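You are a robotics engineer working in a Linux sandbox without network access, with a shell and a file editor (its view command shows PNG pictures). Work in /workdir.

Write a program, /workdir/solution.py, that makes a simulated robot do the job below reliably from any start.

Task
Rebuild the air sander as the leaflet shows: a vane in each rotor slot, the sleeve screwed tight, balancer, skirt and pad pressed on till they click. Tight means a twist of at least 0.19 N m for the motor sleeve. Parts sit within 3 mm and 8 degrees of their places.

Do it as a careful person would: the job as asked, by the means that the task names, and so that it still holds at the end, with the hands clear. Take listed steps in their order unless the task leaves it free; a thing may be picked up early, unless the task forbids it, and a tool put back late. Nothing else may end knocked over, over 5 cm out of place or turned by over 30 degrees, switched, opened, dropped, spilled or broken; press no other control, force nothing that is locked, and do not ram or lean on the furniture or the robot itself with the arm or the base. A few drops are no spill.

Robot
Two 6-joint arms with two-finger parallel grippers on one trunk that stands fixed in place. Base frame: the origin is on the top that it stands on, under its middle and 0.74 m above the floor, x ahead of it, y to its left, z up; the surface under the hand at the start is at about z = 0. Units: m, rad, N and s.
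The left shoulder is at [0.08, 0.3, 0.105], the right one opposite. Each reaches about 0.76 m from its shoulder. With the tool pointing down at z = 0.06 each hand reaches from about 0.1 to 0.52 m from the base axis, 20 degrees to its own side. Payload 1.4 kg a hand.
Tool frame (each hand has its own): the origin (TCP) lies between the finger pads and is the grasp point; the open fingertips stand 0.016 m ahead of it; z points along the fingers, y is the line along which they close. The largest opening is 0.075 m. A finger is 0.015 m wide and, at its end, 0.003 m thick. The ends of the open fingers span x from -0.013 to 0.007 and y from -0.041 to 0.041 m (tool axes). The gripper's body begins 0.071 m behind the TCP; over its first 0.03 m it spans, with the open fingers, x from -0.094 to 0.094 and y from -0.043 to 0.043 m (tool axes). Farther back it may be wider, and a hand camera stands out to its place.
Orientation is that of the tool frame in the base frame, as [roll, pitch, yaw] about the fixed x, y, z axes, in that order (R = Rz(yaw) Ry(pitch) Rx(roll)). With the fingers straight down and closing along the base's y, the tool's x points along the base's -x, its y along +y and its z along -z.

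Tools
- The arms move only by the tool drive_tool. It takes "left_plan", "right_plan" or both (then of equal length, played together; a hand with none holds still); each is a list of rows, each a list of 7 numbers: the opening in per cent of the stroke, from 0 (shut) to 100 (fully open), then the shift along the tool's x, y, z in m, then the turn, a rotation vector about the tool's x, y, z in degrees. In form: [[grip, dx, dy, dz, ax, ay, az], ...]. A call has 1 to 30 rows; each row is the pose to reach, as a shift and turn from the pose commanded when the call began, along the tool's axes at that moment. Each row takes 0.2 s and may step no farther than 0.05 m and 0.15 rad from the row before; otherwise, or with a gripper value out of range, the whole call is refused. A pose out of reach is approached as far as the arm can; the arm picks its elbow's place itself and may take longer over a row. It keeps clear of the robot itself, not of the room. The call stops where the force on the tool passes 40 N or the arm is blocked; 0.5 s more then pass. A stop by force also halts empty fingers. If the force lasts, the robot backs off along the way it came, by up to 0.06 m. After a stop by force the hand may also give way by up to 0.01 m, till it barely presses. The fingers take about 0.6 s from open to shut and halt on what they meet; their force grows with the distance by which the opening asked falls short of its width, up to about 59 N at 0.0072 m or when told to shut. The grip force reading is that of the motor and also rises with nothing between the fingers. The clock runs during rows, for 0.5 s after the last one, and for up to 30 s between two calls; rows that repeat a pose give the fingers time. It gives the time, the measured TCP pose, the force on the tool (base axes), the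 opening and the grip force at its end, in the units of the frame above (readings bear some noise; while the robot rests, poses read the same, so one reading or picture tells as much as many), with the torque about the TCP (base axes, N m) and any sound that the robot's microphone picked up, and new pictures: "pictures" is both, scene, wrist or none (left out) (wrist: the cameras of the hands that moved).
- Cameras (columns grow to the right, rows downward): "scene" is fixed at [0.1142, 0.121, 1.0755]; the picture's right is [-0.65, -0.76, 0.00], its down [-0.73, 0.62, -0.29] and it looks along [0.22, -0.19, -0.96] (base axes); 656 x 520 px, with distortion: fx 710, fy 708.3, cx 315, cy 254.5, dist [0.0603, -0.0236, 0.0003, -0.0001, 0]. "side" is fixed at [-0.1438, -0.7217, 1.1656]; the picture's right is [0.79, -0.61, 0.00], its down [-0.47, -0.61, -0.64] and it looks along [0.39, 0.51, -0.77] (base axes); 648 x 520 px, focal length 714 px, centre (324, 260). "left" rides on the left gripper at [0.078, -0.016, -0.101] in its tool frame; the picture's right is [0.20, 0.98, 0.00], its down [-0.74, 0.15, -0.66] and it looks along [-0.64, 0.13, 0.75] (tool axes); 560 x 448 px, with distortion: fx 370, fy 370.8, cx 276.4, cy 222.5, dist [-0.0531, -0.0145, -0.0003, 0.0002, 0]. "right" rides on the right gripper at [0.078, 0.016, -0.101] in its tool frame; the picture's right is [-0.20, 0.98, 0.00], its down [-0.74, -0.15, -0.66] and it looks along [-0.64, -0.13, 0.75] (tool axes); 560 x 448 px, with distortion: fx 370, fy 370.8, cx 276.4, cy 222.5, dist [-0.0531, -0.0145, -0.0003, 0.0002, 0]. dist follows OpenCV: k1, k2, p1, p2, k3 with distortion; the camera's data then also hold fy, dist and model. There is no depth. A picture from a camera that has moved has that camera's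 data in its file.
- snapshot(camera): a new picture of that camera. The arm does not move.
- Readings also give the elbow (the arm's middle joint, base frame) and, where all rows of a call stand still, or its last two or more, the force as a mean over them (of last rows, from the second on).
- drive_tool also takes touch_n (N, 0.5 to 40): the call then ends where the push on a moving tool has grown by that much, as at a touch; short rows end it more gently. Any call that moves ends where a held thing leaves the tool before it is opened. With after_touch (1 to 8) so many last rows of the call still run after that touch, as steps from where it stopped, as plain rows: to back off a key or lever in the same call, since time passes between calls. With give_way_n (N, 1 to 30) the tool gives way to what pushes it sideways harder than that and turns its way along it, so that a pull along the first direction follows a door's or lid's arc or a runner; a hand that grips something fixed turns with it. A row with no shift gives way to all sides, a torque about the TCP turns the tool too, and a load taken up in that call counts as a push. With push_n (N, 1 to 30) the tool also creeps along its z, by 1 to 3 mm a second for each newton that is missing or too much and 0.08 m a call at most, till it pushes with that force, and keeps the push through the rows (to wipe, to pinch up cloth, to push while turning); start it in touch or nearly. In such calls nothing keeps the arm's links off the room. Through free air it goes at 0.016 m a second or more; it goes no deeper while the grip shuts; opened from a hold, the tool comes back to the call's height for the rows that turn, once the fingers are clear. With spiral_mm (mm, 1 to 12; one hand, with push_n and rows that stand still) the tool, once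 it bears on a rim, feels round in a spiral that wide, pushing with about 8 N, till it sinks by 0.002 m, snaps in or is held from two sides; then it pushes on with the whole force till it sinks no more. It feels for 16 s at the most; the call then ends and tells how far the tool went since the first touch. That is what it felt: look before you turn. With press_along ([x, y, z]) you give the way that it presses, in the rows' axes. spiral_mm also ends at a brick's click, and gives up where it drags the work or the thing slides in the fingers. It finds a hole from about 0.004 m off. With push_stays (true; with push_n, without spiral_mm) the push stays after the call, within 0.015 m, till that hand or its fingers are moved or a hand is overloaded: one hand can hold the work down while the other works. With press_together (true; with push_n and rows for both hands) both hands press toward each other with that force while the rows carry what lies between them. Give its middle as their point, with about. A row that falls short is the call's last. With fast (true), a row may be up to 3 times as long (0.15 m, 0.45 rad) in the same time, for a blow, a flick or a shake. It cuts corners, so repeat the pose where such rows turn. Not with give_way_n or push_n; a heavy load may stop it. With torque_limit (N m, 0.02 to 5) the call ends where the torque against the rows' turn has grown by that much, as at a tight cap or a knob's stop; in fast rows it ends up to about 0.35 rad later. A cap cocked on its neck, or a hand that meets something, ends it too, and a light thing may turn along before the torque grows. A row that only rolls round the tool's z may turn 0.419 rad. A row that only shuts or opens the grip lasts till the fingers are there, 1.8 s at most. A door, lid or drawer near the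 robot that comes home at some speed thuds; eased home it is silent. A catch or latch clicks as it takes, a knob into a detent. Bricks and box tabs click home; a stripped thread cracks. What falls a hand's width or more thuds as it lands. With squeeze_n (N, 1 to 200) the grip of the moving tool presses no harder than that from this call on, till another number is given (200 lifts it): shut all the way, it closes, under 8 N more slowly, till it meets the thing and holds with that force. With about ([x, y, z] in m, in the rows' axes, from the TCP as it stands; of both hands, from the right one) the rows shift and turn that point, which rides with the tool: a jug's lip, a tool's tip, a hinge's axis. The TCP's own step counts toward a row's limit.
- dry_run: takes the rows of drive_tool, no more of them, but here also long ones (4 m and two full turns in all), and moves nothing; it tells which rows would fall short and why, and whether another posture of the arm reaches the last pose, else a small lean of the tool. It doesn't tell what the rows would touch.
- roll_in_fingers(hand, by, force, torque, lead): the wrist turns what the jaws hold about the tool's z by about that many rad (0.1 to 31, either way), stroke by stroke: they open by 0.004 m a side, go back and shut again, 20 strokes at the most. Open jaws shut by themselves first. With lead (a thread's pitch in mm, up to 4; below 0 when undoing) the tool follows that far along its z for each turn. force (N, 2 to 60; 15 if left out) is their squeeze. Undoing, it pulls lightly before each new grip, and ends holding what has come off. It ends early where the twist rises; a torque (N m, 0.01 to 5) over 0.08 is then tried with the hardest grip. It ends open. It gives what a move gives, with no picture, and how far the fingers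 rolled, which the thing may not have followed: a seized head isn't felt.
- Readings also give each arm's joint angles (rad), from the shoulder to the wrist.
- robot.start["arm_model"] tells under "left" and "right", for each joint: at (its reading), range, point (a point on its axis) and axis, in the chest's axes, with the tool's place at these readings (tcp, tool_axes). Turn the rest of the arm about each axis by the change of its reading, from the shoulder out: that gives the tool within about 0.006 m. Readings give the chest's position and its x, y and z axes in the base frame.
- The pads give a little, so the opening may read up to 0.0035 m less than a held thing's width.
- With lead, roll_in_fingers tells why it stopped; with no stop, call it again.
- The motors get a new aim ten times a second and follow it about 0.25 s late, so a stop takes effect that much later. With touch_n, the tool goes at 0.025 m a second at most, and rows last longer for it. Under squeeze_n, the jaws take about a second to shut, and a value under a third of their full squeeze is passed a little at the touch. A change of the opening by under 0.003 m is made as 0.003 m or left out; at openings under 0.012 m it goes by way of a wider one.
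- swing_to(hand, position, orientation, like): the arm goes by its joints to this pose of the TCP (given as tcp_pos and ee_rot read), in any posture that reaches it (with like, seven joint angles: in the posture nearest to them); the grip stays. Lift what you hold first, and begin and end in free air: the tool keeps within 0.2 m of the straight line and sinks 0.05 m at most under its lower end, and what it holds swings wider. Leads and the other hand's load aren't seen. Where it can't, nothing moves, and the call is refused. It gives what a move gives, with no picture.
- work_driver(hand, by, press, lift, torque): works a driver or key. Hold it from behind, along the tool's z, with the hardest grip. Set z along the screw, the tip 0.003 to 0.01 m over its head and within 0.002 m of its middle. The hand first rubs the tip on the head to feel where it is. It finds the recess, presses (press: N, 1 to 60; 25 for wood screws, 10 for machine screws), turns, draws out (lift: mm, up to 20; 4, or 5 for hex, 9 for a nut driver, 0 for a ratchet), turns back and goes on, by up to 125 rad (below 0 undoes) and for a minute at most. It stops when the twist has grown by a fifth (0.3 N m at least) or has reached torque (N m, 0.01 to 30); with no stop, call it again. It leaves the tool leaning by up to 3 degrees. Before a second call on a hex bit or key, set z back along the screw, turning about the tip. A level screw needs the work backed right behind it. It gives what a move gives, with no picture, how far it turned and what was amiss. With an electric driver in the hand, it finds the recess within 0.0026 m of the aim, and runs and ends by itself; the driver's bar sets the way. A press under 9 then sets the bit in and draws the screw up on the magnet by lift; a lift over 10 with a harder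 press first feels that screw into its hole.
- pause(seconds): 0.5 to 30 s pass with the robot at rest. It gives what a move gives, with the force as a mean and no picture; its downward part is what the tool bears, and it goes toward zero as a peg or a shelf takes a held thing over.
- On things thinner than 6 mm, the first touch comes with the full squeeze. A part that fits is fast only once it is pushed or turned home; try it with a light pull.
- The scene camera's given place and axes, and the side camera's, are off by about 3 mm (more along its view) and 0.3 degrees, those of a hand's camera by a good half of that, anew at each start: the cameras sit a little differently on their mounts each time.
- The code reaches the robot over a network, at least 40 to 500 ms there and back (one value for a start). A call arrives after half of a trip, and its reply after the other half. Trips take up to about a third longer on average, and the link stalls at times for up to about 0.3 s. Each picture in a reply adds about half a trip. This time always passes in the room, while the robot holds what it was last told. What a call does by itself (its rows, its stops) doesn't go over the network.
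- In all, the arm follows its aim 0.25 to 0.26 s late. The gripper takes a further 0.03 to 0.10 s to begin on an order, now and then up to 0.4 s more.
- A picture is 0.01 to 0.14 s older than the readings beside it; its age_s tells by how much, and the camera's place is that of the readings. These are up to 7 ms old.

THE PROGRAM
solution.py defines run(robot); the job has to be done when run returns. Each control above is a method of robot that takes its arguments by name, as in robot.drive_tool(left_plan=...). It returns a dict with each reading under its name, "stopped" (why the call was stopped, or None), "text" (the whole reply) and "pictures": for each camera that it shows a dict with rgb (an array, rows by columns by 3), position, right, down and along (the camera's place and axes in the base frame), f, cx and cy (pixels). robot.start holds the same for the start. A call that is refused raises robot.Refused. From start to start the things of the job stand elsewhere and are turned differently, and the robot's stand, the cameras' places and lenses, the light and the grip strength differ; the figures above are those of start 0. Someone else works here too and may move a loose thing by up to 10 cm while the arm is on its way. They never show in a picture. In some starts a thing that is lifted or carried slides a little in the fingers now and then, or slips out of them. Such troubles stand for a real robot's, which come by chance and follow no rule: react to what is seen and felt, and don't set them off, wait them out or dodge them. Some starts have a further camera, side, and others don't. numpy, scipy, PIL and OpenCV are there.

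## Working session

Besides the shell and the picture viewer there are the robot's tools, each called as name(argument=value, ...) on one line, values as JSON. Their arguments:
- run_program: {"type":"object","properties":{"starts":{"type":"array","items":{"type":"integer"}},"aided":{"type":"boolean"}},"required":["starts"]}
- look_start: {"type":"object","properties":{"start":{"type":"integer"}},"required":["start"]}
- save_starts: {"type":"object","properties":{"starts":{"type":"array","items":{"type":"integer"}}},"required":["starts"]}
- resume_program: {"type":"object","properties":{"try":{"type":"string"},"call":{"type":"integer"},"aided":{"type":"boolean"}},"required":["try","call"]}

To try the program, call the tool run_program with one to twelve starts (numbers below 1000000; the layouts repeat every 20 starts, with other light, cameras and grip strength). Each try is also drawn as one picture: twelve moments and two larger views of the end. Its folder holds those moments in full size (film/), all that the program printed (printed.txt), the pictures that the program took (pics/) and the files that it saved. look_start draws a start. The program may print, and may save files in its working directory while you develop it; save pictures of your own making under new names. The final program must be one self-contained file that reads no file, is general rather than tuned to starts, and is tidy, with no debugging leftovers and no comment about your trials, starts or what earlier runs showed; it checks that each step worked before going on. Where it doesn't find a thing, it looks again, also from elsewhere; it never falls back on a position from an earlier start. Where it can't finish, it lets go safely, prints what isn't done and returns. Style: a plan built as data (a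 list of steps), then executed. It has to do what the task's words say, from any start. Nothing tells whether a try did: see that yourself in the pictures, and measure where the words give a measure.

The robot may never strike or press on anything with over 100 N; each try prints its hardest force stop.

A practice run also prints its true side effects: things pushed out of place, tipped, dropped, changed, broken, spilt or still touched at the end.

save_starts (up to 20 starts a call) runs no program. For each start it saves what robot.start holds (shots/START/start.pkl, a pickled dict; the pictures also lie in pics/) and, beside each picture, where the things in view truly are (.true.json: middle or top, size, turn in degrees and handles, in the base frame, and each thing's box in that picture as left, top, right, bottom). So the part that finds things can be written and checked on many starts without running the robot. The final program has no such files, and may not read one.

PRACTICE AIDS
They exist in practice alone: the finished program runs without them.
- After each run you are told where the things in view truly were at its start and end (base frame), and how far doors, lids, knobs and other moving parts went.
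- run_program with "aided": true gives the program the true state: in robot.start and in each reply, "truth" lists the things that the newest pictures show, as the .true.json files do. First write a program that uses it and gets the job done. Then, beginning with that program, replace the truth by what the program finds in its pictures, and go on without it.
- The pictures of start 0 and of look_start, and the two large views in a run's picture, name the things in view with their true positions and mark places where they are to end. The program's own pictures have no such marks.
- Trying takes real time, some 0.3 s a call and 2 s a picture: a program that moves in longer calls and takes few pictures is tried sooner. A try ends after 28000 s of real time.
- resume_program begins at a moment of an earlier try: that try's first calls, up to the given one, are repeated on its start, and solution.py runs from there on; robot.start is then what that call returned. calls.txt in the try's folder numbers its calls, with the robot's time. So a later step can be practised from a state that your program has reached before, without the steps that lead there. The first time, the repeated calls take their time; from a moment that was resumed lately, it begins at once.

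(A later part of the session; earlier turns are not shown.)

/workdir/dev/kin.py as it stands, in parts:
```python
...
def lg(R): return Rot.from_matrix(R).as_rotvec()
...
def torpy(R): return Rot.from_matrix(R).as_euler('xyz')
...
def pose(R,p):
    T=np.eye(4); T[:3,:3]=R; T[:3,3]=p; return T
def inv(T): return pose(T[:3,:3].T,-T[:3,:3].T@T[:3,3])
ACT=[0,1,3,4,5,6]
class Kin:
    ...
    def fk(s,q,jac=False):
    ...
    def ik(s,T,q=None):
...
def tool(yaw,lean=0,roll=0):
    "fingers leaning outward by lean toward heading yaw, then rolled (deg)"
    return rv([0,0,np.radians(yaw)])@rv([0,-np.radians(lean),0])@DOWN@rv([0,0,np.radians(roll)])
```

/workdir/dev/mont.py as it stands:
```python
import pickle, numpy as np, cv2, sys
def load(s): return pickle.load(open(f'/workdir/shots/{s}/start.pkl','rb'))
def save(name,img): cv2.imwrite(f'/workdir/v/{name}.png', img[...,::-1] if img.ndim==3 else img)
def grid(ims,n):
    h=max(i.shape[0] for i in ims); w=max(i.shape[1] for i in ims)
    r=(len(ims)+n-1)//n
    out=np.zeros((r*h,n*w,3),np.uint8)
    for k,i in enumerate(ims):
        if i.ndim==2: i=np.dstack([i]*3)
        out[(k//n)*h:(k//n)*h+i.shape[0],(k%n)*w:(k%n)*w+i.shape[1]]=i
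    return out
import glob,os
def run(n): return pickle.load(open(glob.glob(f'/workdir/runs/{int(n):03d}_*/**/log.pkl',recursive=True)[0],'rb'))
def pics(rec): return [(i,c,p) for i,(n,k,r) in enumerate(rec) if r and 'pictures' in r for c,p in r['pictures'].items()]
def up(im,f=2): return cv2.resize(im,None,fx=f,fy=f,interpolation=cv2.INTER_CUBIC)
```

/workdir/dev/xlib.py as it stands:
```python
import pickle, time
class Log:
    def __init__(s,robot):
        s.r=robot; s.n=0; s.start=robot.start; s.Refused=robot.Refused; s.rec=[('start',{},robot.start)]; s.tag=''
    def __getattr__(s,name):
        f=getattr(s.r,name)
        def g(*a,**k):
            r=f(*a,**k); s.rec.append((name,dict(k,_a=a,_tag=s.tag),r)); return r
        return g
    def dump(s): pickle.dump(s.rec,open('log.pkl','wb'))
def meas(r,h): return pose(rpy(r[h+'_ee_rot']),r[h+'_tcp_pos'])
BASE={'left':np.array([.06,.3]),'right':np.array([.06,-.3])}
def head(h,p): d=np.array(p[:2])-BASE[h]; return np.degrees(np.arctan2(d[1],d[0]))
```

View /workdir/v/a.png

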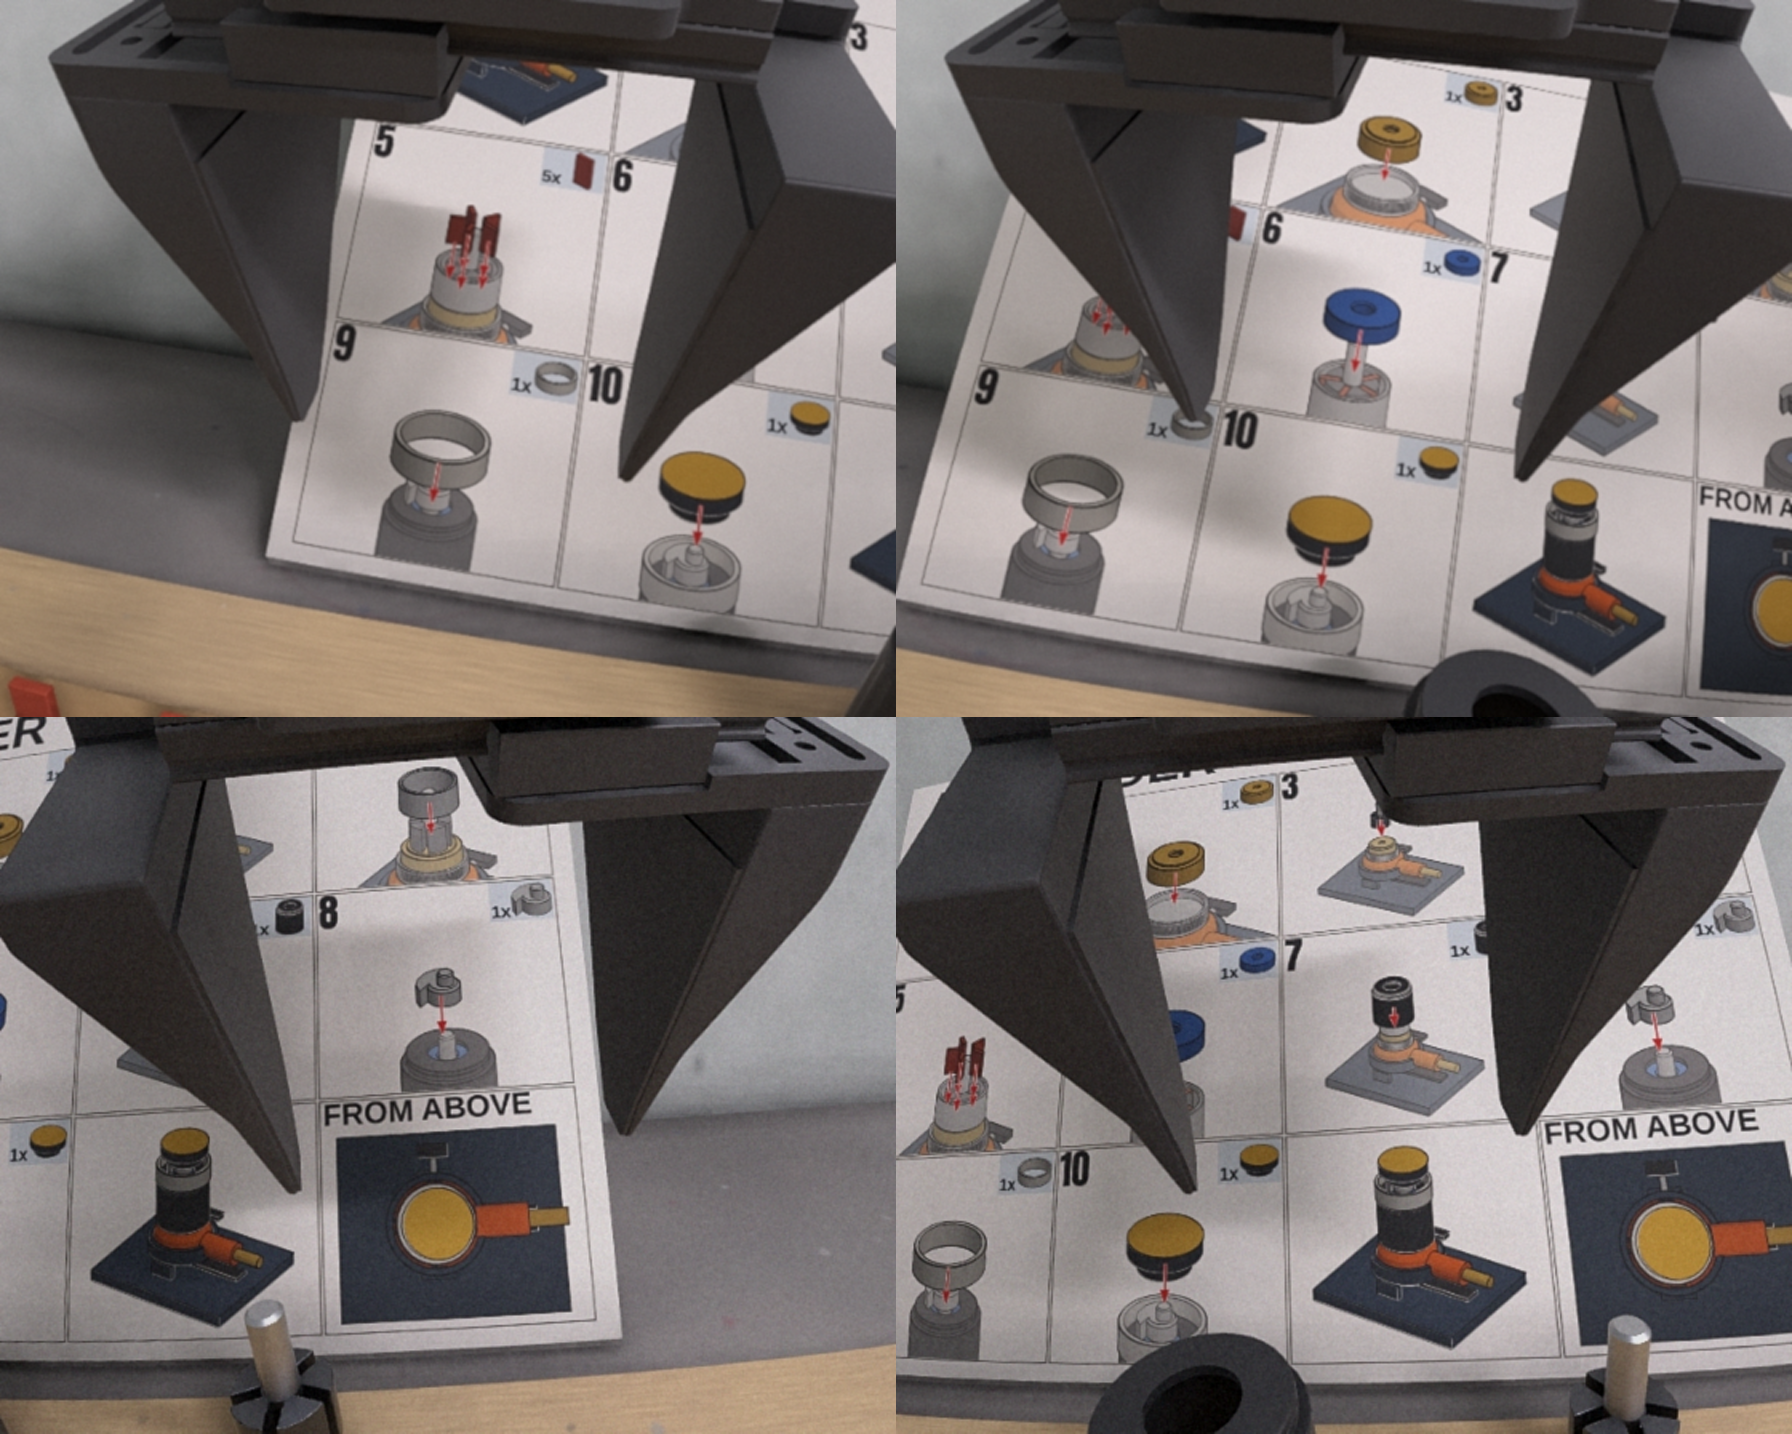

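View /workdir/v/b.png

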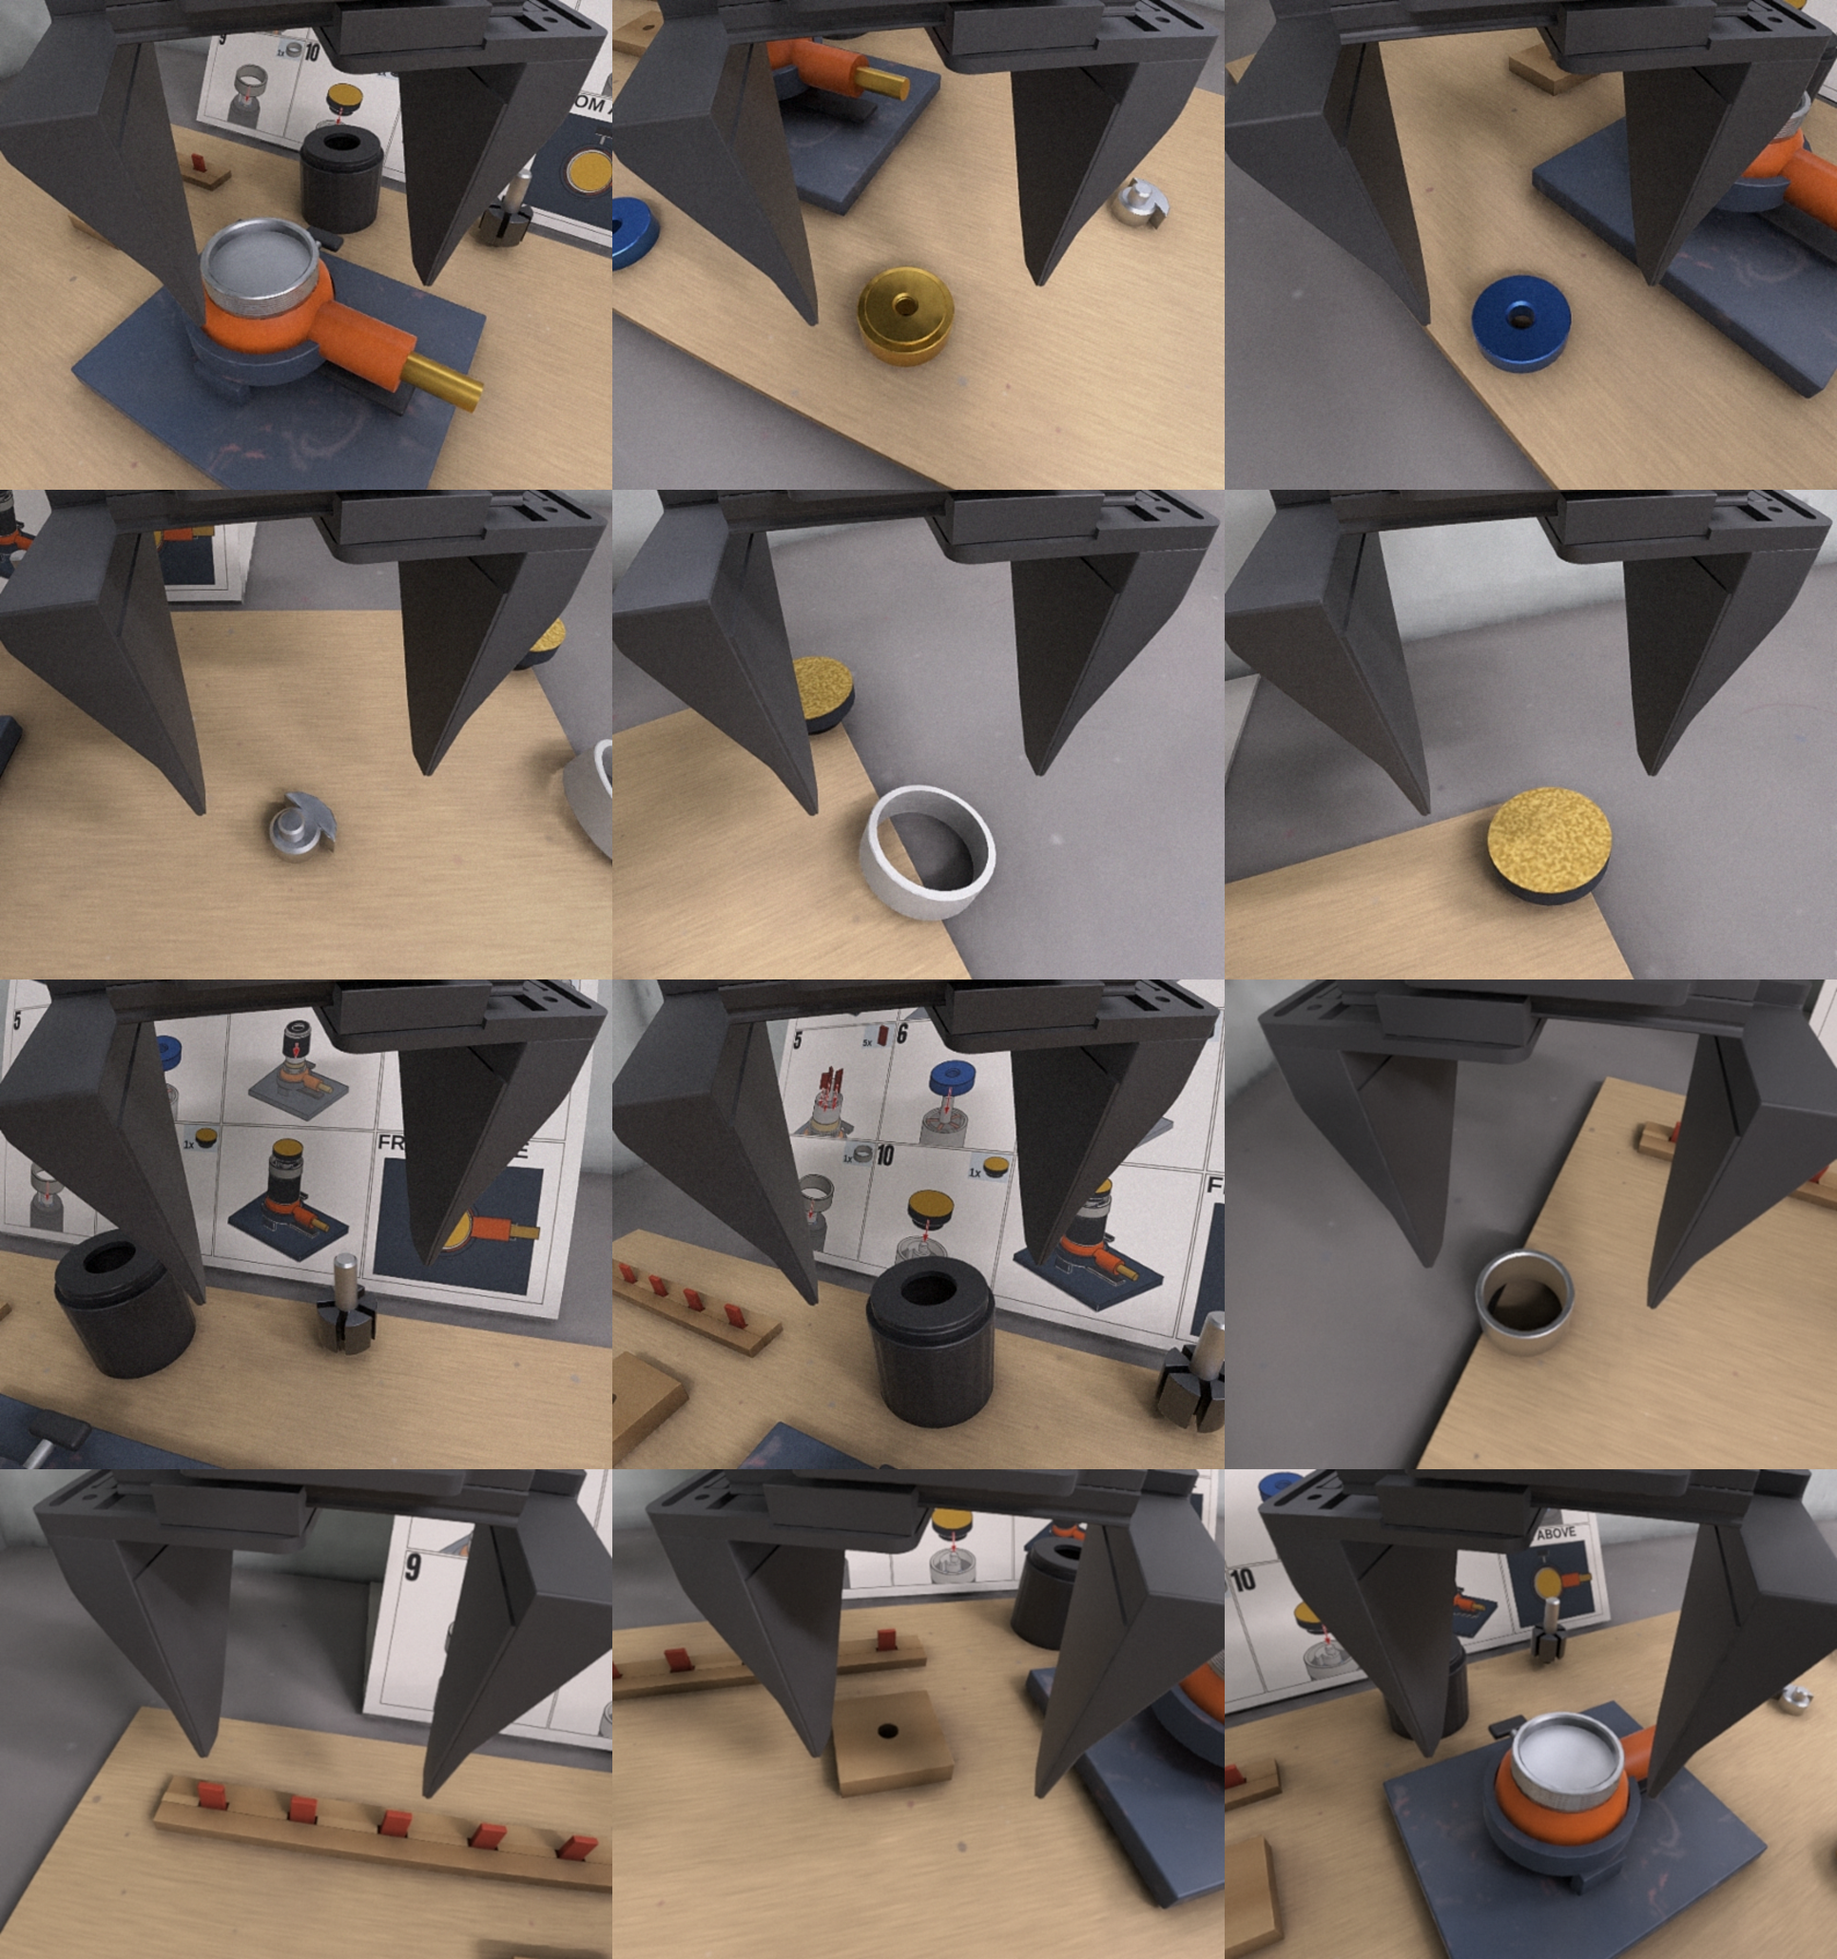

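```bash
cd /workdir; ls -la --time-style=full-iso runs/003_start0 solution.py| head -20; cd dev; python3 -c "
from mont import *
rec=run(3)
print(rec[1][2]['text']); print(rec[1][2].keys()); print(rec[2][2]['truth'][:2] if isinstance(rec[2][2]['truth'],list) else rec[2][2]['truth'])
print(rec[2][2]['taken'], {k:v for k,v in rec[2][2]['pictures']['left'].items() if k!='rgb'})
"
cat > x2.py <<'E'
def run(robot):
    R=Log(robot)
    try: go(R)
    finally: R.dump()
def rows(Tc,Ts,g):
    out=[]
    for T in Ts:
        D=inv(Tc)@T
        out.append([g]+D[:3,3].tolist()+np.degrees(lg(D[:3,:3])).tolist())
    return out
def go(R):
    K={h:Kin(R.start,h) for h in ('left','right')}
    def sw(h,p,lean,roll=0,yaw=None,pic=True):
        M=tool(head(h,p) if yaw is None else yaw,lean,roll)
        r=R.swing_to(hand=h,position=list(map(float,p)),orientation=torpy(M).tolist())
        if pic: R.pause(seconds=.5); R.snapshot(camera=h)
        return pose(M,p)
    t0=time.time()
    h='right'
    Tc=sw(h,[.34,-.05,.13],20,pic=False)
    q0=K[h].ik(Tc)
    # per joint hysteresis
    for j in range(6):
        for d in [.01,.02,.03,.04,.05,.06,.04,.02,0,-.01,-.02,-.03,-.04,-.05,-.06,-.03,0]:
            q=q0.copy(); q[j]+=d*(1 if j<3 else 2)
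            T=K[h].fk(q)
            R.tag=('hyst',j,q)
            r=R.drive_tool(right_plan=rows(Tc,[T],100),pictures='none'); Tc=T
            print(j,d,np.round(1000*(np.array(r[h+'_joint angles'])[ACT]-q0)),r[h+'_ft_force'],r[h+'_torque'],r['time'])
    print('real',time.time()-t0)
    print(r['text'])
    r=R.pause(seconds=5); print(np.round(1000*(np.array(r[h+'_joint angles'])[ACT]-q0)))
    # finger shape as seen by the other hand
    R.tag='finger'
    t0=time.time()
    Tc=sw('right',[.25,-.02,.13],0,yaw=0,pic=False)
    sw('left',[.25,.12,.15],35,yaw=-85)
    R.drive_tool(right_plan=[[0,0,0,0,0,0,0]],pictures='wrist'); R.snapshot(camera='left')
    sw('right',[.25,-.02,.13],0,yaw=0,roll=-60); R.snapshot(camera='left')
    sw('right',[.25,-.02,.13],0,yaw=0,roll=60); R.snapshot(camera='left')
    for g in (10,25,50,75,100):
        R.drive_tool(right_plan=[[g,0,0,0,0,0,0]],pictures='wrist')
    R.snapshot(camera='left')
    print('real',time.time()-t0)
E
cat kin.py xlib.py x2.py > ../solution.py
```

```text
-rw-r--r-- 1 agent agent 4071 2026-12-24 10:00:37.417067357 +0000 solution.py

runs/003_start0:
total 24128
drwxr-xr-x 4 agent agent     4096 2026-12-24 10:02:06.856070084 +0000 .
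drwxr-xr-x 4 agent agent     4096 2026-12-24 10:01:01.432073022 +0000 ..
-rw-r--r-- 1 agent agent      944 1970-01-01 00:00:00.000000000 +0000 calls.txt
drwxr-xr-x 2 agent agent     4096 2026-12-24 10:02:06.848070085 +0000 film
-rw-r--r-- 1 agent agent  1111223 1970-01-01 00:00:00.000000000 +0000 film.png
-rw-r--r-- 1 agent agent 23561953 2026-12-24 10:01:58.372070465 +0000 log.pkl
drwxr-xr-x 2 agent agent     4096 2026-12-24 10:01:58.340154043 +0000 pics
-rw-r--r-- 1 agent agent     2431 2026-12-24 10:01:55.478431451 +0000 printed.txt
-rw-r--r-- 1 agent agent     4071 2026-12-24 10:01:01.439049509 +0000 solution.py
time: 1.1
left_tcp_pos: [0.4418, 0.2016, 0.2662]
left_ee_rot: [-3.124, 0.8, 2.915]
left_ft_force: [0.8, -1.0, 6.2]
left_torque: [-0.02, 0.11, 0.1]
left_finger_gap: 0.0749
left_grip_force: 0.1
left_joint angles: [0.25, -0.002, 0.0, 1.422, 0.922, 1.571, 0.016]
left_elbow: [0.079, 0.2949, 0.3688]
right_tcp_pos: [0.3994, -0.2939, 0.1215]
right_ee_rot: [3.128, -0.014, 3.135]
right_ft_force: [0.1, 0.0, 0.9]
right_torque: [-0.01, -0.01, 0.02]
right_finger_gap: 0.0749
right_grip_force: 0.1
right_joint angles: [0.009, 0.452, 0.0, 1.285, 1.419, 1.557, 0.016]
right_elbow: [0.195, -0.2989, 0.343]
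chest position: [-0.0001, -0.0001, 0.1052]
chest axes: [[1.0, 0.0, 0.0], [0.0, 1.0, 0.0], [0.0, 0.0, 1.0]]
dict_keys(['stopped', 'text', 'time', 'left_tcp_pos', 'left_ee_rot', 'left_ft_force', 'left_torque', 'left_finger_gap', 'left_grip_force', 'left_joint angles', 'left_elbow', 'right_tcp_pos', 'right_ee_rot', 'right_ft_force', 'right_torque', 'right_finger_gap', 'right_grip_force', 'right_joint angles', 'right_elbow', 'chest position', 'chest axes', 'truth', 'pictures'])
[{'name': 'rear end plate', 'centre': [0.256, -0.159, 0.021], 'size': [0.04, 0.04, 0.017], 'yaw': -102.0, 'tilt': 0, 'foot_top_z': [0.012, 0.029]}, {'name': 'rotor', 'centre': [0.5, -0.097, 0.04], 'size': [0.028, 0.028, 0.056], 'yaw': 109.0, 'tilt': 0, 'foot_top_z': [0.012, 0.068]}]
 {'position': array([0.3169, 0.2163, 0.278 ]), 'right': array([ 0.0965,  0.9828, -0.1573]), 'down': array([0.0767, 0.1503, 0.9856]), 'along': array([ 0.9924, -0.1072, -0.0609]), 'f': 370.0, 'cx': 276.4, 'cy': 222.5, 'fy': 370.8, 'dist': array([-0.0531, -0.0145, -0.0003,  0.0002,  0.    ]), 'model': 'radial', 'age_s': 0.039}
```

run_program(starts=[0], aided=true)

```text
start 0: the program crashed; ended at 96 s after 115 calls; force stops 0; side effects: none; picture: runs/004_start0/film.png
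truly, at the start (base frame, m): rear end plate middle [0.256, -0.159, 0.021], turned -102.0 degrees; rotor middle [0.5, -0.097, 0.04], turned 109.0 degrees; motor cylinder middle [0.331, 0.326, 0.023], turned -84.0 degrees; vane middle [0.465, 0.28, 0.022], turned -90.0 degrees; vane middle [0.465, 0.242, 0.022], turned -90.0 degrees; vane middle [0.465, 0.204, 0.022], turned -90.0 degrees; vane middle [0.465, 0.166, 0.022], turned -90.0 degrees; vane middle [0.465, 0.128, 0.022], turned -90.0 degrees; front end plate middle [0.235, -0.007, 0.018], turned -140.0 degrees; motor sleeve middle [0.481, 0.01, 0.039], turned -32.0 degrees; balancer middle [0.368, -0.244, 0.022], turned 132.0 degrees; dust skirt middle [0.376, -0.388, 0.019], turned 117.0 degrees; sanding pad middle [0.484, -0.369, 0.023], turned 1.0 degrees; clamped sander body middle [0.36, -0.027, 0.046], turned -90.0 degrees; sander work board middle [0.365, -0.02, 0.012], turned -90.0 degrees; leaflet middle [0.646, 0.005, 0.133], turned -91.0 degrees
truly, at the end (base frame, m): rear end plate middle [0.256, -0.159, 0.021], turned -102.0 degrees; rotor middle [0.5, -0.097, 0.04], turned 109.0 degrees; motor cylinder middle [0.331, 0.326, 0.023], turned -84.0 degrees; vane middle [0.465, 0.28, 0.022], turned -90.0 degrees; vane middle [0.465, 0.242, 0.022], turned -90.0 degrees; vane middle [0.465, 0.204, 0.022], turned -90.0 degrees; vane middle [0.465, 0.166, 0.022], turned -90.0 degrees; vane middle [0.465, 0.128, 0.022], turned -90.0 degrees; front end plate middle [0.235, -0.007, 0.018], turned -140.0 degrees; motor sleeve middle [0.481, 0.01, 0.039], turned -32.0 degrees; balancer middle [0.368, -0.244, 0.022], turned 132.0 degrees; dust skirt middle [0.376, -0.388, 0.019], turned 117.0 degrees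; sanding pad middle [0.484, -0.369, 0.023], turned 1.0 degrees; clamped sander body middle [0.36, -0.027, 0.046], turned -90.0 degrees; sander work board middle [0.365, -0.02, 0.012], turned -90.0 degrees; leaflet middle [0.646, 0.005, 0.133], turned -91.0 degrees
 -10.  -4.  -4.  -9.  21.] [-3.1, -1.3, -0.6] [0.13, -0.03, -0.02] 76.1
5 -0.01 [ -1. -10.  -4.  -4.  -7.  -5.] [-1.7, -1.1, -0.4] [0.09, -0.01, -0.06] 76.8
5 -0.02 [ -1. -10.  -4.  -4.  -7. -23.] [-0.1, 1.3, 1.3] [0.03, 0.03, -0.04] 77.6
5 -0.03 [ -3. -10.  -4.  -4.  -7. -44.] [-1.9, -1.5, -0.8] [0.13, -0.01, -0.05] 78.4
5 -0.04 [ -1. -10.  -4.  -4.  -7. -63.] [1.1, 0.8, 1.2] [0.08, 0.05, -0.08] 79.2
5 -0.05 [ -1. -10.  -4.  -4.  -7. -84.] [-0.7, 0.7, 0.6] [0.06, 0.03, -0.07] 80.1
5 -0.06 [  -1.  -10.   -4.   -4.   -7. -103.] [1.5, 1.8, 3.7] [0.03, 0.05, -0.05] 80.9
5 -0.03 [  1. -10.  -4.  -4.  -7. -79.] [0.3, -0.2, 2.5] [0.04, 0.04, 0.08] 81.7
5 0 [ -1. -10.  -4.  -4.  -7. -23.] [0.0, 0.1, 1.5] [0.04, 0.01, 0.09] 82.5
real 106.92146229743958
time: 82.5
left_tcp_pos: [0.3986, 0.2928, 0.1148]
left_ee_rot: [-3.128, -0.007, -3.136]
left_ft_force: [0.5, -0.6, 0.5]
left_torque: [0.0, 0.02, 0.01]
left_finger_gap: 0.0749
left_grip_force: 0.0
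left_joint angles: [0.012, 0.438, 0.0, 1.33, 1.381, 1.557, 0.017]
left_elbow: [0.1919, 0.2979, 0.344]
right_tcp_pos: [0.3415, -0.0487, 0.135]
right_ee_rot: [-3.14, 0.368, -2.388]
right_ft_force: [0.0, 0.1, 1.5]
right_torque: [0.04, 0.01, 0.09]
right_finger_gap: 0.0749
right_grip_force: 0.0
right_joint angles: [0.728, 0.229, 0.0, 1.531, 1.014, 1.564, -0.023]
right_elbow: [0.1202, -0.2471, 0.362]
right joints allow a turn about the tool's z of: [2.094, -2.094]
chest position: [-0.0001, -0.0001, 0.1052]
chest axes: [[1.0, 0.0, 0.0], [0.0, 1.0, 0.0], [0.0, 0.0, 1.0]]
[ -1.  -9.  -3.  -4.  -7. -14.]
Traceback (most recent call last):
  File "solution.py", line 61, in run
    try: go(R)
         ~~^^^
  File "solution.py", line 98, in go
    sw('right',[.25,-.02,.13],0,yaw=0,roll=60); R.snapshot(camera='left')
    ~~^^^^^^^^^^^^^^^^^^^^^^^^^^^^^^^^^^^^^^^^
  File "solution.py", line 73, in sw
    r=R.swing_to(hand=h,position=list(map(float,p)),orientation=torpy(M).tolist())
  File "solution.py", line 53, in g
    r=f(*a,**k); s.rec.append((name,dict(k,_a=a,_tag=s.tag),r)); return r
Refused: it found no way there; nothing moved
```

```bash
cd /workdir; cut -c1-130 runs/004_start0/printed.txt | head -104; cd dev;  python3 -c "
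from mont import *
P=pics(run(4)); print([(i,c) for i,c,p in P])
L=[up(p['rgb'][::-1,::-1].copy(),1.15) for i,c,p in P[4:]]
save('a',grid(L,3))
"
```

```text
0 0.01 [ 11.  19. -15.  17.  -7.  14.] [3.9, 4.5, 2.2] [-0.01, 0.13, -0.03] 2.0
0 0.02 [ 18.  19. -15.  17.  -5.  12.] [4.4, 3.0, 3.2] [0.0, 0.09, 0.0] 2.8
0 0.03 [ 23.  19. -15.  17.  -7.  12.] [3.5, 3.7, 1.7] [0.02, 0.08, -0.05] 3.6
0 0.04 [ 34.  19. -15.  17.  -7.  12.] [4.1, 4.1, 2.0] [-0.04, 0.09, -0.07] 4.4
0 0.05 [ 44.  19. -15.  17.  -7.  12.] [3.8, 4.6, 2.7] [-0.02, 0.06, -0.05] 5.1
0 0.06 [ 53.  19. -17.  17.  -7.  10.] [4.1, 2.3, 2.7] [-0.06, 0.08, -0.04] 5.9
0 0.04 [ 46.  18. -11.  15.  -7.   9.] [4.7, 5.2, 3.3] [-0.03, 0.09, -0.04] 6.7
0 0.02 [ 25.  18. -10.  15.  -7.   9.] [2.5, 2.3, 0.6] [0.01, 0.08, -0.04] 7.5
0 0 [ 2. 18. -8. 13. -7.  7.] [2.1, 3.0, 0.0] [0.04, 0.1, -0.07] 8.3
0 -0.01 [-5. 18. -8. 13. -7.  7.] [0.7, 2.4, 0.2] [0.01, 0.07, -0.01] 9.0
0 -0.02 [-15.  18.  -8.  13.  -7.   7.] [1.5, 1.6, 0.4] [0.0, 0.07, -0.03] 9.8
0 -0.03 [-24.  18.  -8.  10.  -7.   7.] [5.1, 5.4, 2.1] [-0.05, 0.07, -0.03] 10.6
0 -0.04 [-34.  18.  -6.  10.  -7.   7.] [2.1, 2.7, 1.1] [0.0, 0.06, -0.02] 11.4
0 -0.05 [-45.  18.  -6.  10.  -7.   7.] [1.1, 1.4, 0.2] [0.01, 0.08, -0.06] 12.2
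0 -0.06 [-55.  16.  -6.   8.  -7.   7.] [1.5, 2.7, 0.1] [0.04, 0.09, -0.04] 13.0
0 -0.03 [-40.  18.  -6.  10.  -7.   7.] [1.8, 1.0, 1.3] [0.0, 0.05, -0.04] 13.7
0 0 [-5. 18. -8. 10. -7.  7.] [4.5, 3.0, 1.2] [-0.03, 0.08, -0.04] 14.5
1 0.01 [-5. 18. -8. 10. -7.  7.] [2.5, 2.3, 1.0] [-0.04, 0.1, 0.02] 15.3
1 0.02 [-5. 18. -8.  8. -7.  7.] [2.9, 2.4, 3.3] [0.02, 0.11, -0.01] 16.1
1 0.03 [-5. 18. -6.  8. -7.  7.] [1.7, 0.8, 3.6] [-0.01, 0.1, -0.02] 16.9
1 0.04 [-3. 19. -6.  8. -7.  7.] [-1.0, -0.8, 2.5] [0.01, 0.09, -0.01] 17.7
1 0.05 [-3. 28. -6.  8. -5.  7.] [-0.9, -1.6, 1.7] [-0.01, 0.09, -0.01] 18.4
1 0.06 [-3. 40. -4.  8. -7.  7.] [0.2, -1.7, 2.6] [-0.02, 0.11, 0.0] 19.2
1 0.04 [-3. 40. -6.  8. -7.  7.] [0.8, -0.1, 0.4] [0.04, 0.06, -0.02] 20.0
1 0.02 [-3. 39. -6.  8. -7.  7.] [3.6, 2.5, 0.6] [0.03, 0.04, -0.03] 20.8
1 0 [-3. 28. -8. 10. -5.  7.] [5.9, 6.1, 2.2] [-0.02, 0.1, -0.04] 21.8
1 -0.01 [-3. 14. -8. 10. -5.  7.] [6.0, 4.2, 2.6] [-0.02, 0.1, 0.01] 22.6
1 -0.02 [-3.  5. -8. 10. -7.  7.] [5.7, 5.8, 1.7] [-0.05, 0.11, -0.02] 23.3
1 -0.03 [-3. -5. -8. 10. -7.  7.] [5.3, 5.1, 2.6] [-0.01, 0.09, -0.01] 24.1
1 -0.04 [ -1. -14.  -8.  10.  -5.   9.] [5.4, 5.3, 2.9] [0.0, 0.12, -0.02] 24.9
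1 -0.05 [ -3. -21.  -8.  10.  -5.   7.] [5.8, 4.0, 2.0] [-0.04, 0.09, -0.05] 25.7
1 -0.06 [ -3. -30.  -8.  10.  -7.   7.] [4.2, 2.8, 1.1] [-0.03, 0.05, -0.05] 26.4
1 -0.03 [ -1. -28.  -8.  10.  -5.   7.] [2.2, 0.8, 1.1] [-0.03, 0.09, -0.06] 27.2
1 0 [ -1. -19.  -6.   8.  -7.   7.] [-1.8, -0.6, 1.2] [0.02, 0.08, -0.02] 28.0
2 0.01 [ -1. -17.  -6.   8.  -5.   7.] [0.4, -0.9, 3.5] [-0.04, 0.1, -0.01] 28.8
2 0.02 [ -1. -16.   3.   8.  -7.   7.] [-0.7, -0.4, 2.4] [0.01, 0.09, -0.05] 29.7
2 0.03 [  1. -16.  20.   8.  -5.   7.] [1.0, -0.7, 2.9] [-0.02, 0.11, -0.01] 30.4
2 0.04 [ -1. -16.  25.   8.  -5.   7.] [1.2, 0.6, 2.9] [0.0, 0.09, -0.01] 31.2
2 0.05 [ -1. -16.  38.   8.  -7.   7.] [-0.1, 1.0, 2.0] [-0.01, 0.09, -0.04] 32.0
2 0.06 [ -1. -16.  50.   8.  -7.   7.] [0.2, 1.3, 2.1] [0.04, 0.1, -0.05] 33.0
2 0.04 [ -1. -16.  48.   8.  -7.   7.] [-2.7, -1.5, -0.8] [0.02, 0.11, -0.04] 33.8
2 0.02 [ -1. -14.  34.   8.  -7.   7.] [-5.6, -4.4, -3.5] [0.03, 0.04, -0.05] 34.5
2 0 [ -3. -14.  17.   8.  -7.   7.] [-4.8, -4.0, -3.5] [-0.02, 0.07, -0.07] 35.3
2 -0.01 [ -1. -14.   6.   8.  -7.   7.] [-6.2, -5.6, -2.5] [-0.03, 0.06, -0.05] 36.1
2 -0.02 [ -3. -14.  -3.   8.  -7.   7.] [-5.2, -4.6, -3.2] [-0.01, 0.07, 0.0] 36.9
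2 -0.03 [ -3. -14. -15.   8.  -5.   7.] [-5.9, -4.7, -3.7] [0.01, 0.07, -0.08] 37.7
2 -0.04 [ -3. -14. -24.   8.  -5.   7.] [-5.9, -5.3, -4.2] [-0.02, 0.08, -0.07] 38.4
2 -0.05 [ -5. -14. -36.   8.  -5.   7.] [-4.7, -5.1, -3.7] [0.03, 0.08, -0.04] 39.2
2 -0.06 [ -3. -14. -44.   8.  -5.   7.] [-5.3, -5.3, -3.4] [0.0, 0.06, -0.03] 40.0
2 -0.03 [ -3. -14. -44.   8.  -5.   7.] [1.4, 0.6, 3.8] [0.01, 0.09, -0.04] 40.8
2 0 [ -1. -14. -15.   7.  -5.   7.] [-0.5, -0.1, 1.6] [0.04, 0.06, -0.05] 41.6
3 0.01 [ -3. -14. -15.   8.  -7.   5.] [0.1, 0.1, 2.1] [0.09, -0.04, 0.02] 42.4
3 0.02 [ -1. -14. -15.  24.  -7.   5.] [-0.8, -0.2, 0.9] [0.08, -0.03, -0.08] 43.1
3 0.03 [ -3. -14. -13.  43.  -7.   5.] [-1.6, -0.4, 2.2] [0.09, -0.02, -0.05] 43.9
3 0.04 [ -1. -14. -10.  59.  -7.   5.] [1.2, 0.3, 0.9] [0.12, -0.05, -0.05] 44.7
3 0.05 [ -3. -12.  -8.  90.  -7.   5.] [-3.1, -2.3, 0.5] [0.11, -0.01, -0.04] 45.6
3 0.06 [ -3. -12.  -8. 108.  -9.   3.] [-2.2, -1.4, -0.4] [0.12, -0.06, -0.07] 46.3
3 0.04 [ -1. -12.  -8. 106.  -7.   5.] [-0.4, -1.1, 0.7] [-0.01, 0.09, 0.02] 47.1
3 0.02 [ -3. -12.  -8.  69.  -7.   5.] [-3.5, -3.0, -0.3] [-0.03, 0.09, -0.07] 47.9
3 0 [ -5. -12. -10.  33.  -7.   5.] [-2.1, -2.0, 0.5] [-0.07, 0.1, -0.09] 48.7
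3 -0.01 [ -3. -12.  -8.   5.  -5.   7.] [-1.4, -2.3, 0.7] [-0.04, 0.13, -0.05] 49.4
3 -0.02 [ -3. -12.  -8. -16.  -5.   7.] [-0.4, -0.4, 1.8] [-0.01, 0.11, -0.08] 50.2
3 -0.03 [ -1. -12.  -8. -37.  -5.   7.] [-0.3, -1.2, 1.7] [-0.03, 0.14, 0.0] 51.0
3 -0.04 [ -3. -12.  -8. -55.  -5.   7.] [-0.7, -1.9, 1.0] [-0.02, 0.08, -0.06] 51.8
3 -0.05 [ -1. -12.  -8. -74.  -4.   7.] [-0.3, -0.4, 1.1] [-0.02, 0.11, -0.02] 52.6
3 -0.06 [ -3. -12.  -8. -98.  -4.   7.] [0.8, 0.7, 2.7] [-0.05, 0.12, -0.06] 53.3
3 -0.03 [ -1. -12.  -8. -81.  -5.   7.] [0.8, 0.9, 1.8] [0.09, -0.03, -0.05] 54.1
3 0 [ -3. -12.  -8. -21.  -7.   5.] [-0.4, -1.7, 0.6] [0.03, -0.04, 0.0] 54.9
4 0.01 [ -3. -12.  -8. -11.   2.   5.] [0.8, 0.4, 2.0] [0.11, -0.02, -0.02] 55.7
4 0.02 [ -1. -12.  -8. -11.  24.   5.] [1.4, 1.0, 2.2] [0.15, 0.01, -0.02] 56.7
4 0.03 [ -1. -12.  -8. -11.  45.   5.] [1.0, -1.6, 2.1] [0.13, -0.01, -0.03] 57.5
4 0.04 [ -1. -12.  -8.  -9.  63.   7.] [0.1, -0.4, 1.5] [0.14, 0.0, 0.04] 58.3
4 0.05 [ -1. -12.  -8.  -9.  82.   5.] [0.3, 0.5, 0.8] [0.15, 0.0, -0.06] 59.2
4 0.06 [ -1. -10.  -8.  -9. 103.   5.] [-0.9, -1.1, 1.1] [0.12, 0.01, -0.07] 60.1
4 0.04 [ -1. -10.  -8.  -9.  96.   5.] [-0.6, -0.2, 1.2] [0.01, -0.09, -0.04] 60.9
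4 0.02 [ -1. -10.  -8.  -9.  61.   5.] [-2.3, -1.8, -0.6] [0.01, -0.08, -0.06] 61.6
4 0 [ -3. -12.  -6.  -9.  17.   5.] [-0.9, -0.4, 1.0] [-0.04, -0.06, -0.06] 62.4
4 -0.01 [ -1. -12.  -6.  -9.  -2.   5.] [-1.1, -0.5, 0.5] [0.01, -0.05, -0.08] 63.2
4 -0.02 [  1. -12.  -6.  -9. -19.   7.] [-2.0, -1.1, -0.2] [0.01, -0.11, -0.04] 64.0
4 -0.03 [ -1. -12.  -6.  -9. -39.   5.] [-3.2, -1.4, -0.4] [0.04, -0.12, -0.05] 64.8
4 -0.04 [ -3. -12.  -6.  -9. -65.   5.] [-3.0, -2.6, 0.6] [0.08, -0.1, -0.06] 65.6
4 -0.05 [ -1. -12.  -6.  -9. -80.   5.] [-3.4, -3.1, -1.8] [-0.02, -0.13, -0.08] 66.3
4 -0.06 [  -1.  -12.   -6.   -9. -103.    7.] [-1.2, -0.1, 0.7] [0.02, -0.06, -0.05] 67.1
4 -0.03 [ -3. -10.  -6.  -6. -80.   5.] [-1.9, -1.6, 0.7] [0.11, 0.0, -0.01] 68.0
4 0 [ -3. -10.  -6.  -4. -25.   5.] [-0.9, -0.8, 0.1] [0.09, 0.02, -0.03] 68.8
5 0.01 [ -1. -10.  -6.  -4. -11.   9.] [-1.3, -1.2, 0.4] [0.08, -0.01, 0.1] 69.6
5 0.02 [ -3. -10.  -6.  -4.  -9.  23.] [0.4, 1.3, 2.6] [-0.02, -0.02, 0.1] 70.3
5 0.03 [ -3. -10.  -6.  -4.  -9.  45.] [1.5, 2.0, 1.5] [0.02, 0.01, 0.08] 71.2
5 0.04 [ -3. -10.  -6.  -4.  -9.  61.] [1.5, 1.0, 2.3] [-0.05, -0.01, 0.08] 71.9
5 0.05 [ -3. -10.  -6.  -4.  -9.  84.] [2.6, 1.3, 2.7] [0.03, 0.04, 0.05] 72.7
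5 0.06 [ -3. -10.  -4.  -4.  -9. 103.] [1.4, 1.6, 2.2] [0.06, -0.02, 0.07] 73.7
5 0.04 [ -3. -10.  -4.  -4.  -9.  98.] [-2.0, -1.4, -1.2] [0.07, -0.01, -0.06] 74.5
5 0.02 [ -1. -10.  -4.  -4.  -7.  63.] [-1.3, -0.8, -1.3] [0.08, 0.03, -0.05] 75.3
5 0 [ -3. -10.  -4.  -4.  -9.  21.] [-3.1, -1.3, -0.6] [0.13, -0.03, -0.02] 76.1
5 -0.01 [ -1. -10.  -4.  -4.  -7.  -5.] [-1.7, -1.1, -0.4] [0.09, -0.01, -0.06] 76.8
5 -0.02 [ -1. -10.  -4.  -4.  -7. -23.] [-0.1, 1.3, 1.3] [0.03, 0.03, -0.04] 77.6
5 -0.03 [ -3. -10.  -4.  -4.  -7. -44.] [-1.9, -1.5, -0.8] [0.13, -0.01, -0.05] 78.4
5 -0.04 [ -1. -10.  -4.  -4.  -7. -63.] [1.1, 0.8, 1.2] [0.08, 0.05, -0.08] 79.2
5 -0.05 [ -1. -10.  -4.  -4.  -7. -84.] [-0.7, 0.7, 0.6] [0.06, 0.03, -0.07] 80.1
5 -0.06 [  -1.  -10.   -4.   -4.   -7. -103.] [1.5, 1.8, 3.7] [0.03, 0.05, -0.05] 80.9
5 -0.03 [  1. -10.  -4.  -4.  -7. -79.] [0.3, -0.2, 2.5] [0.04, 0.04, 0.08] 81.7
5 0 [ -1. -10.  -4.  -4.  -7. -23.] [0.0, 0.1, 1.5] [0.04, 0.01, 0.09] 82.5
real 106.92146229743958
time: 82.5
[(0, 'scene'), (0, 'right'), (0, 'left'), (0, 'side'), (108, 'left'), (109, 'right'), (110, 'left'), (113, 'right'), (114, 'left')]
```

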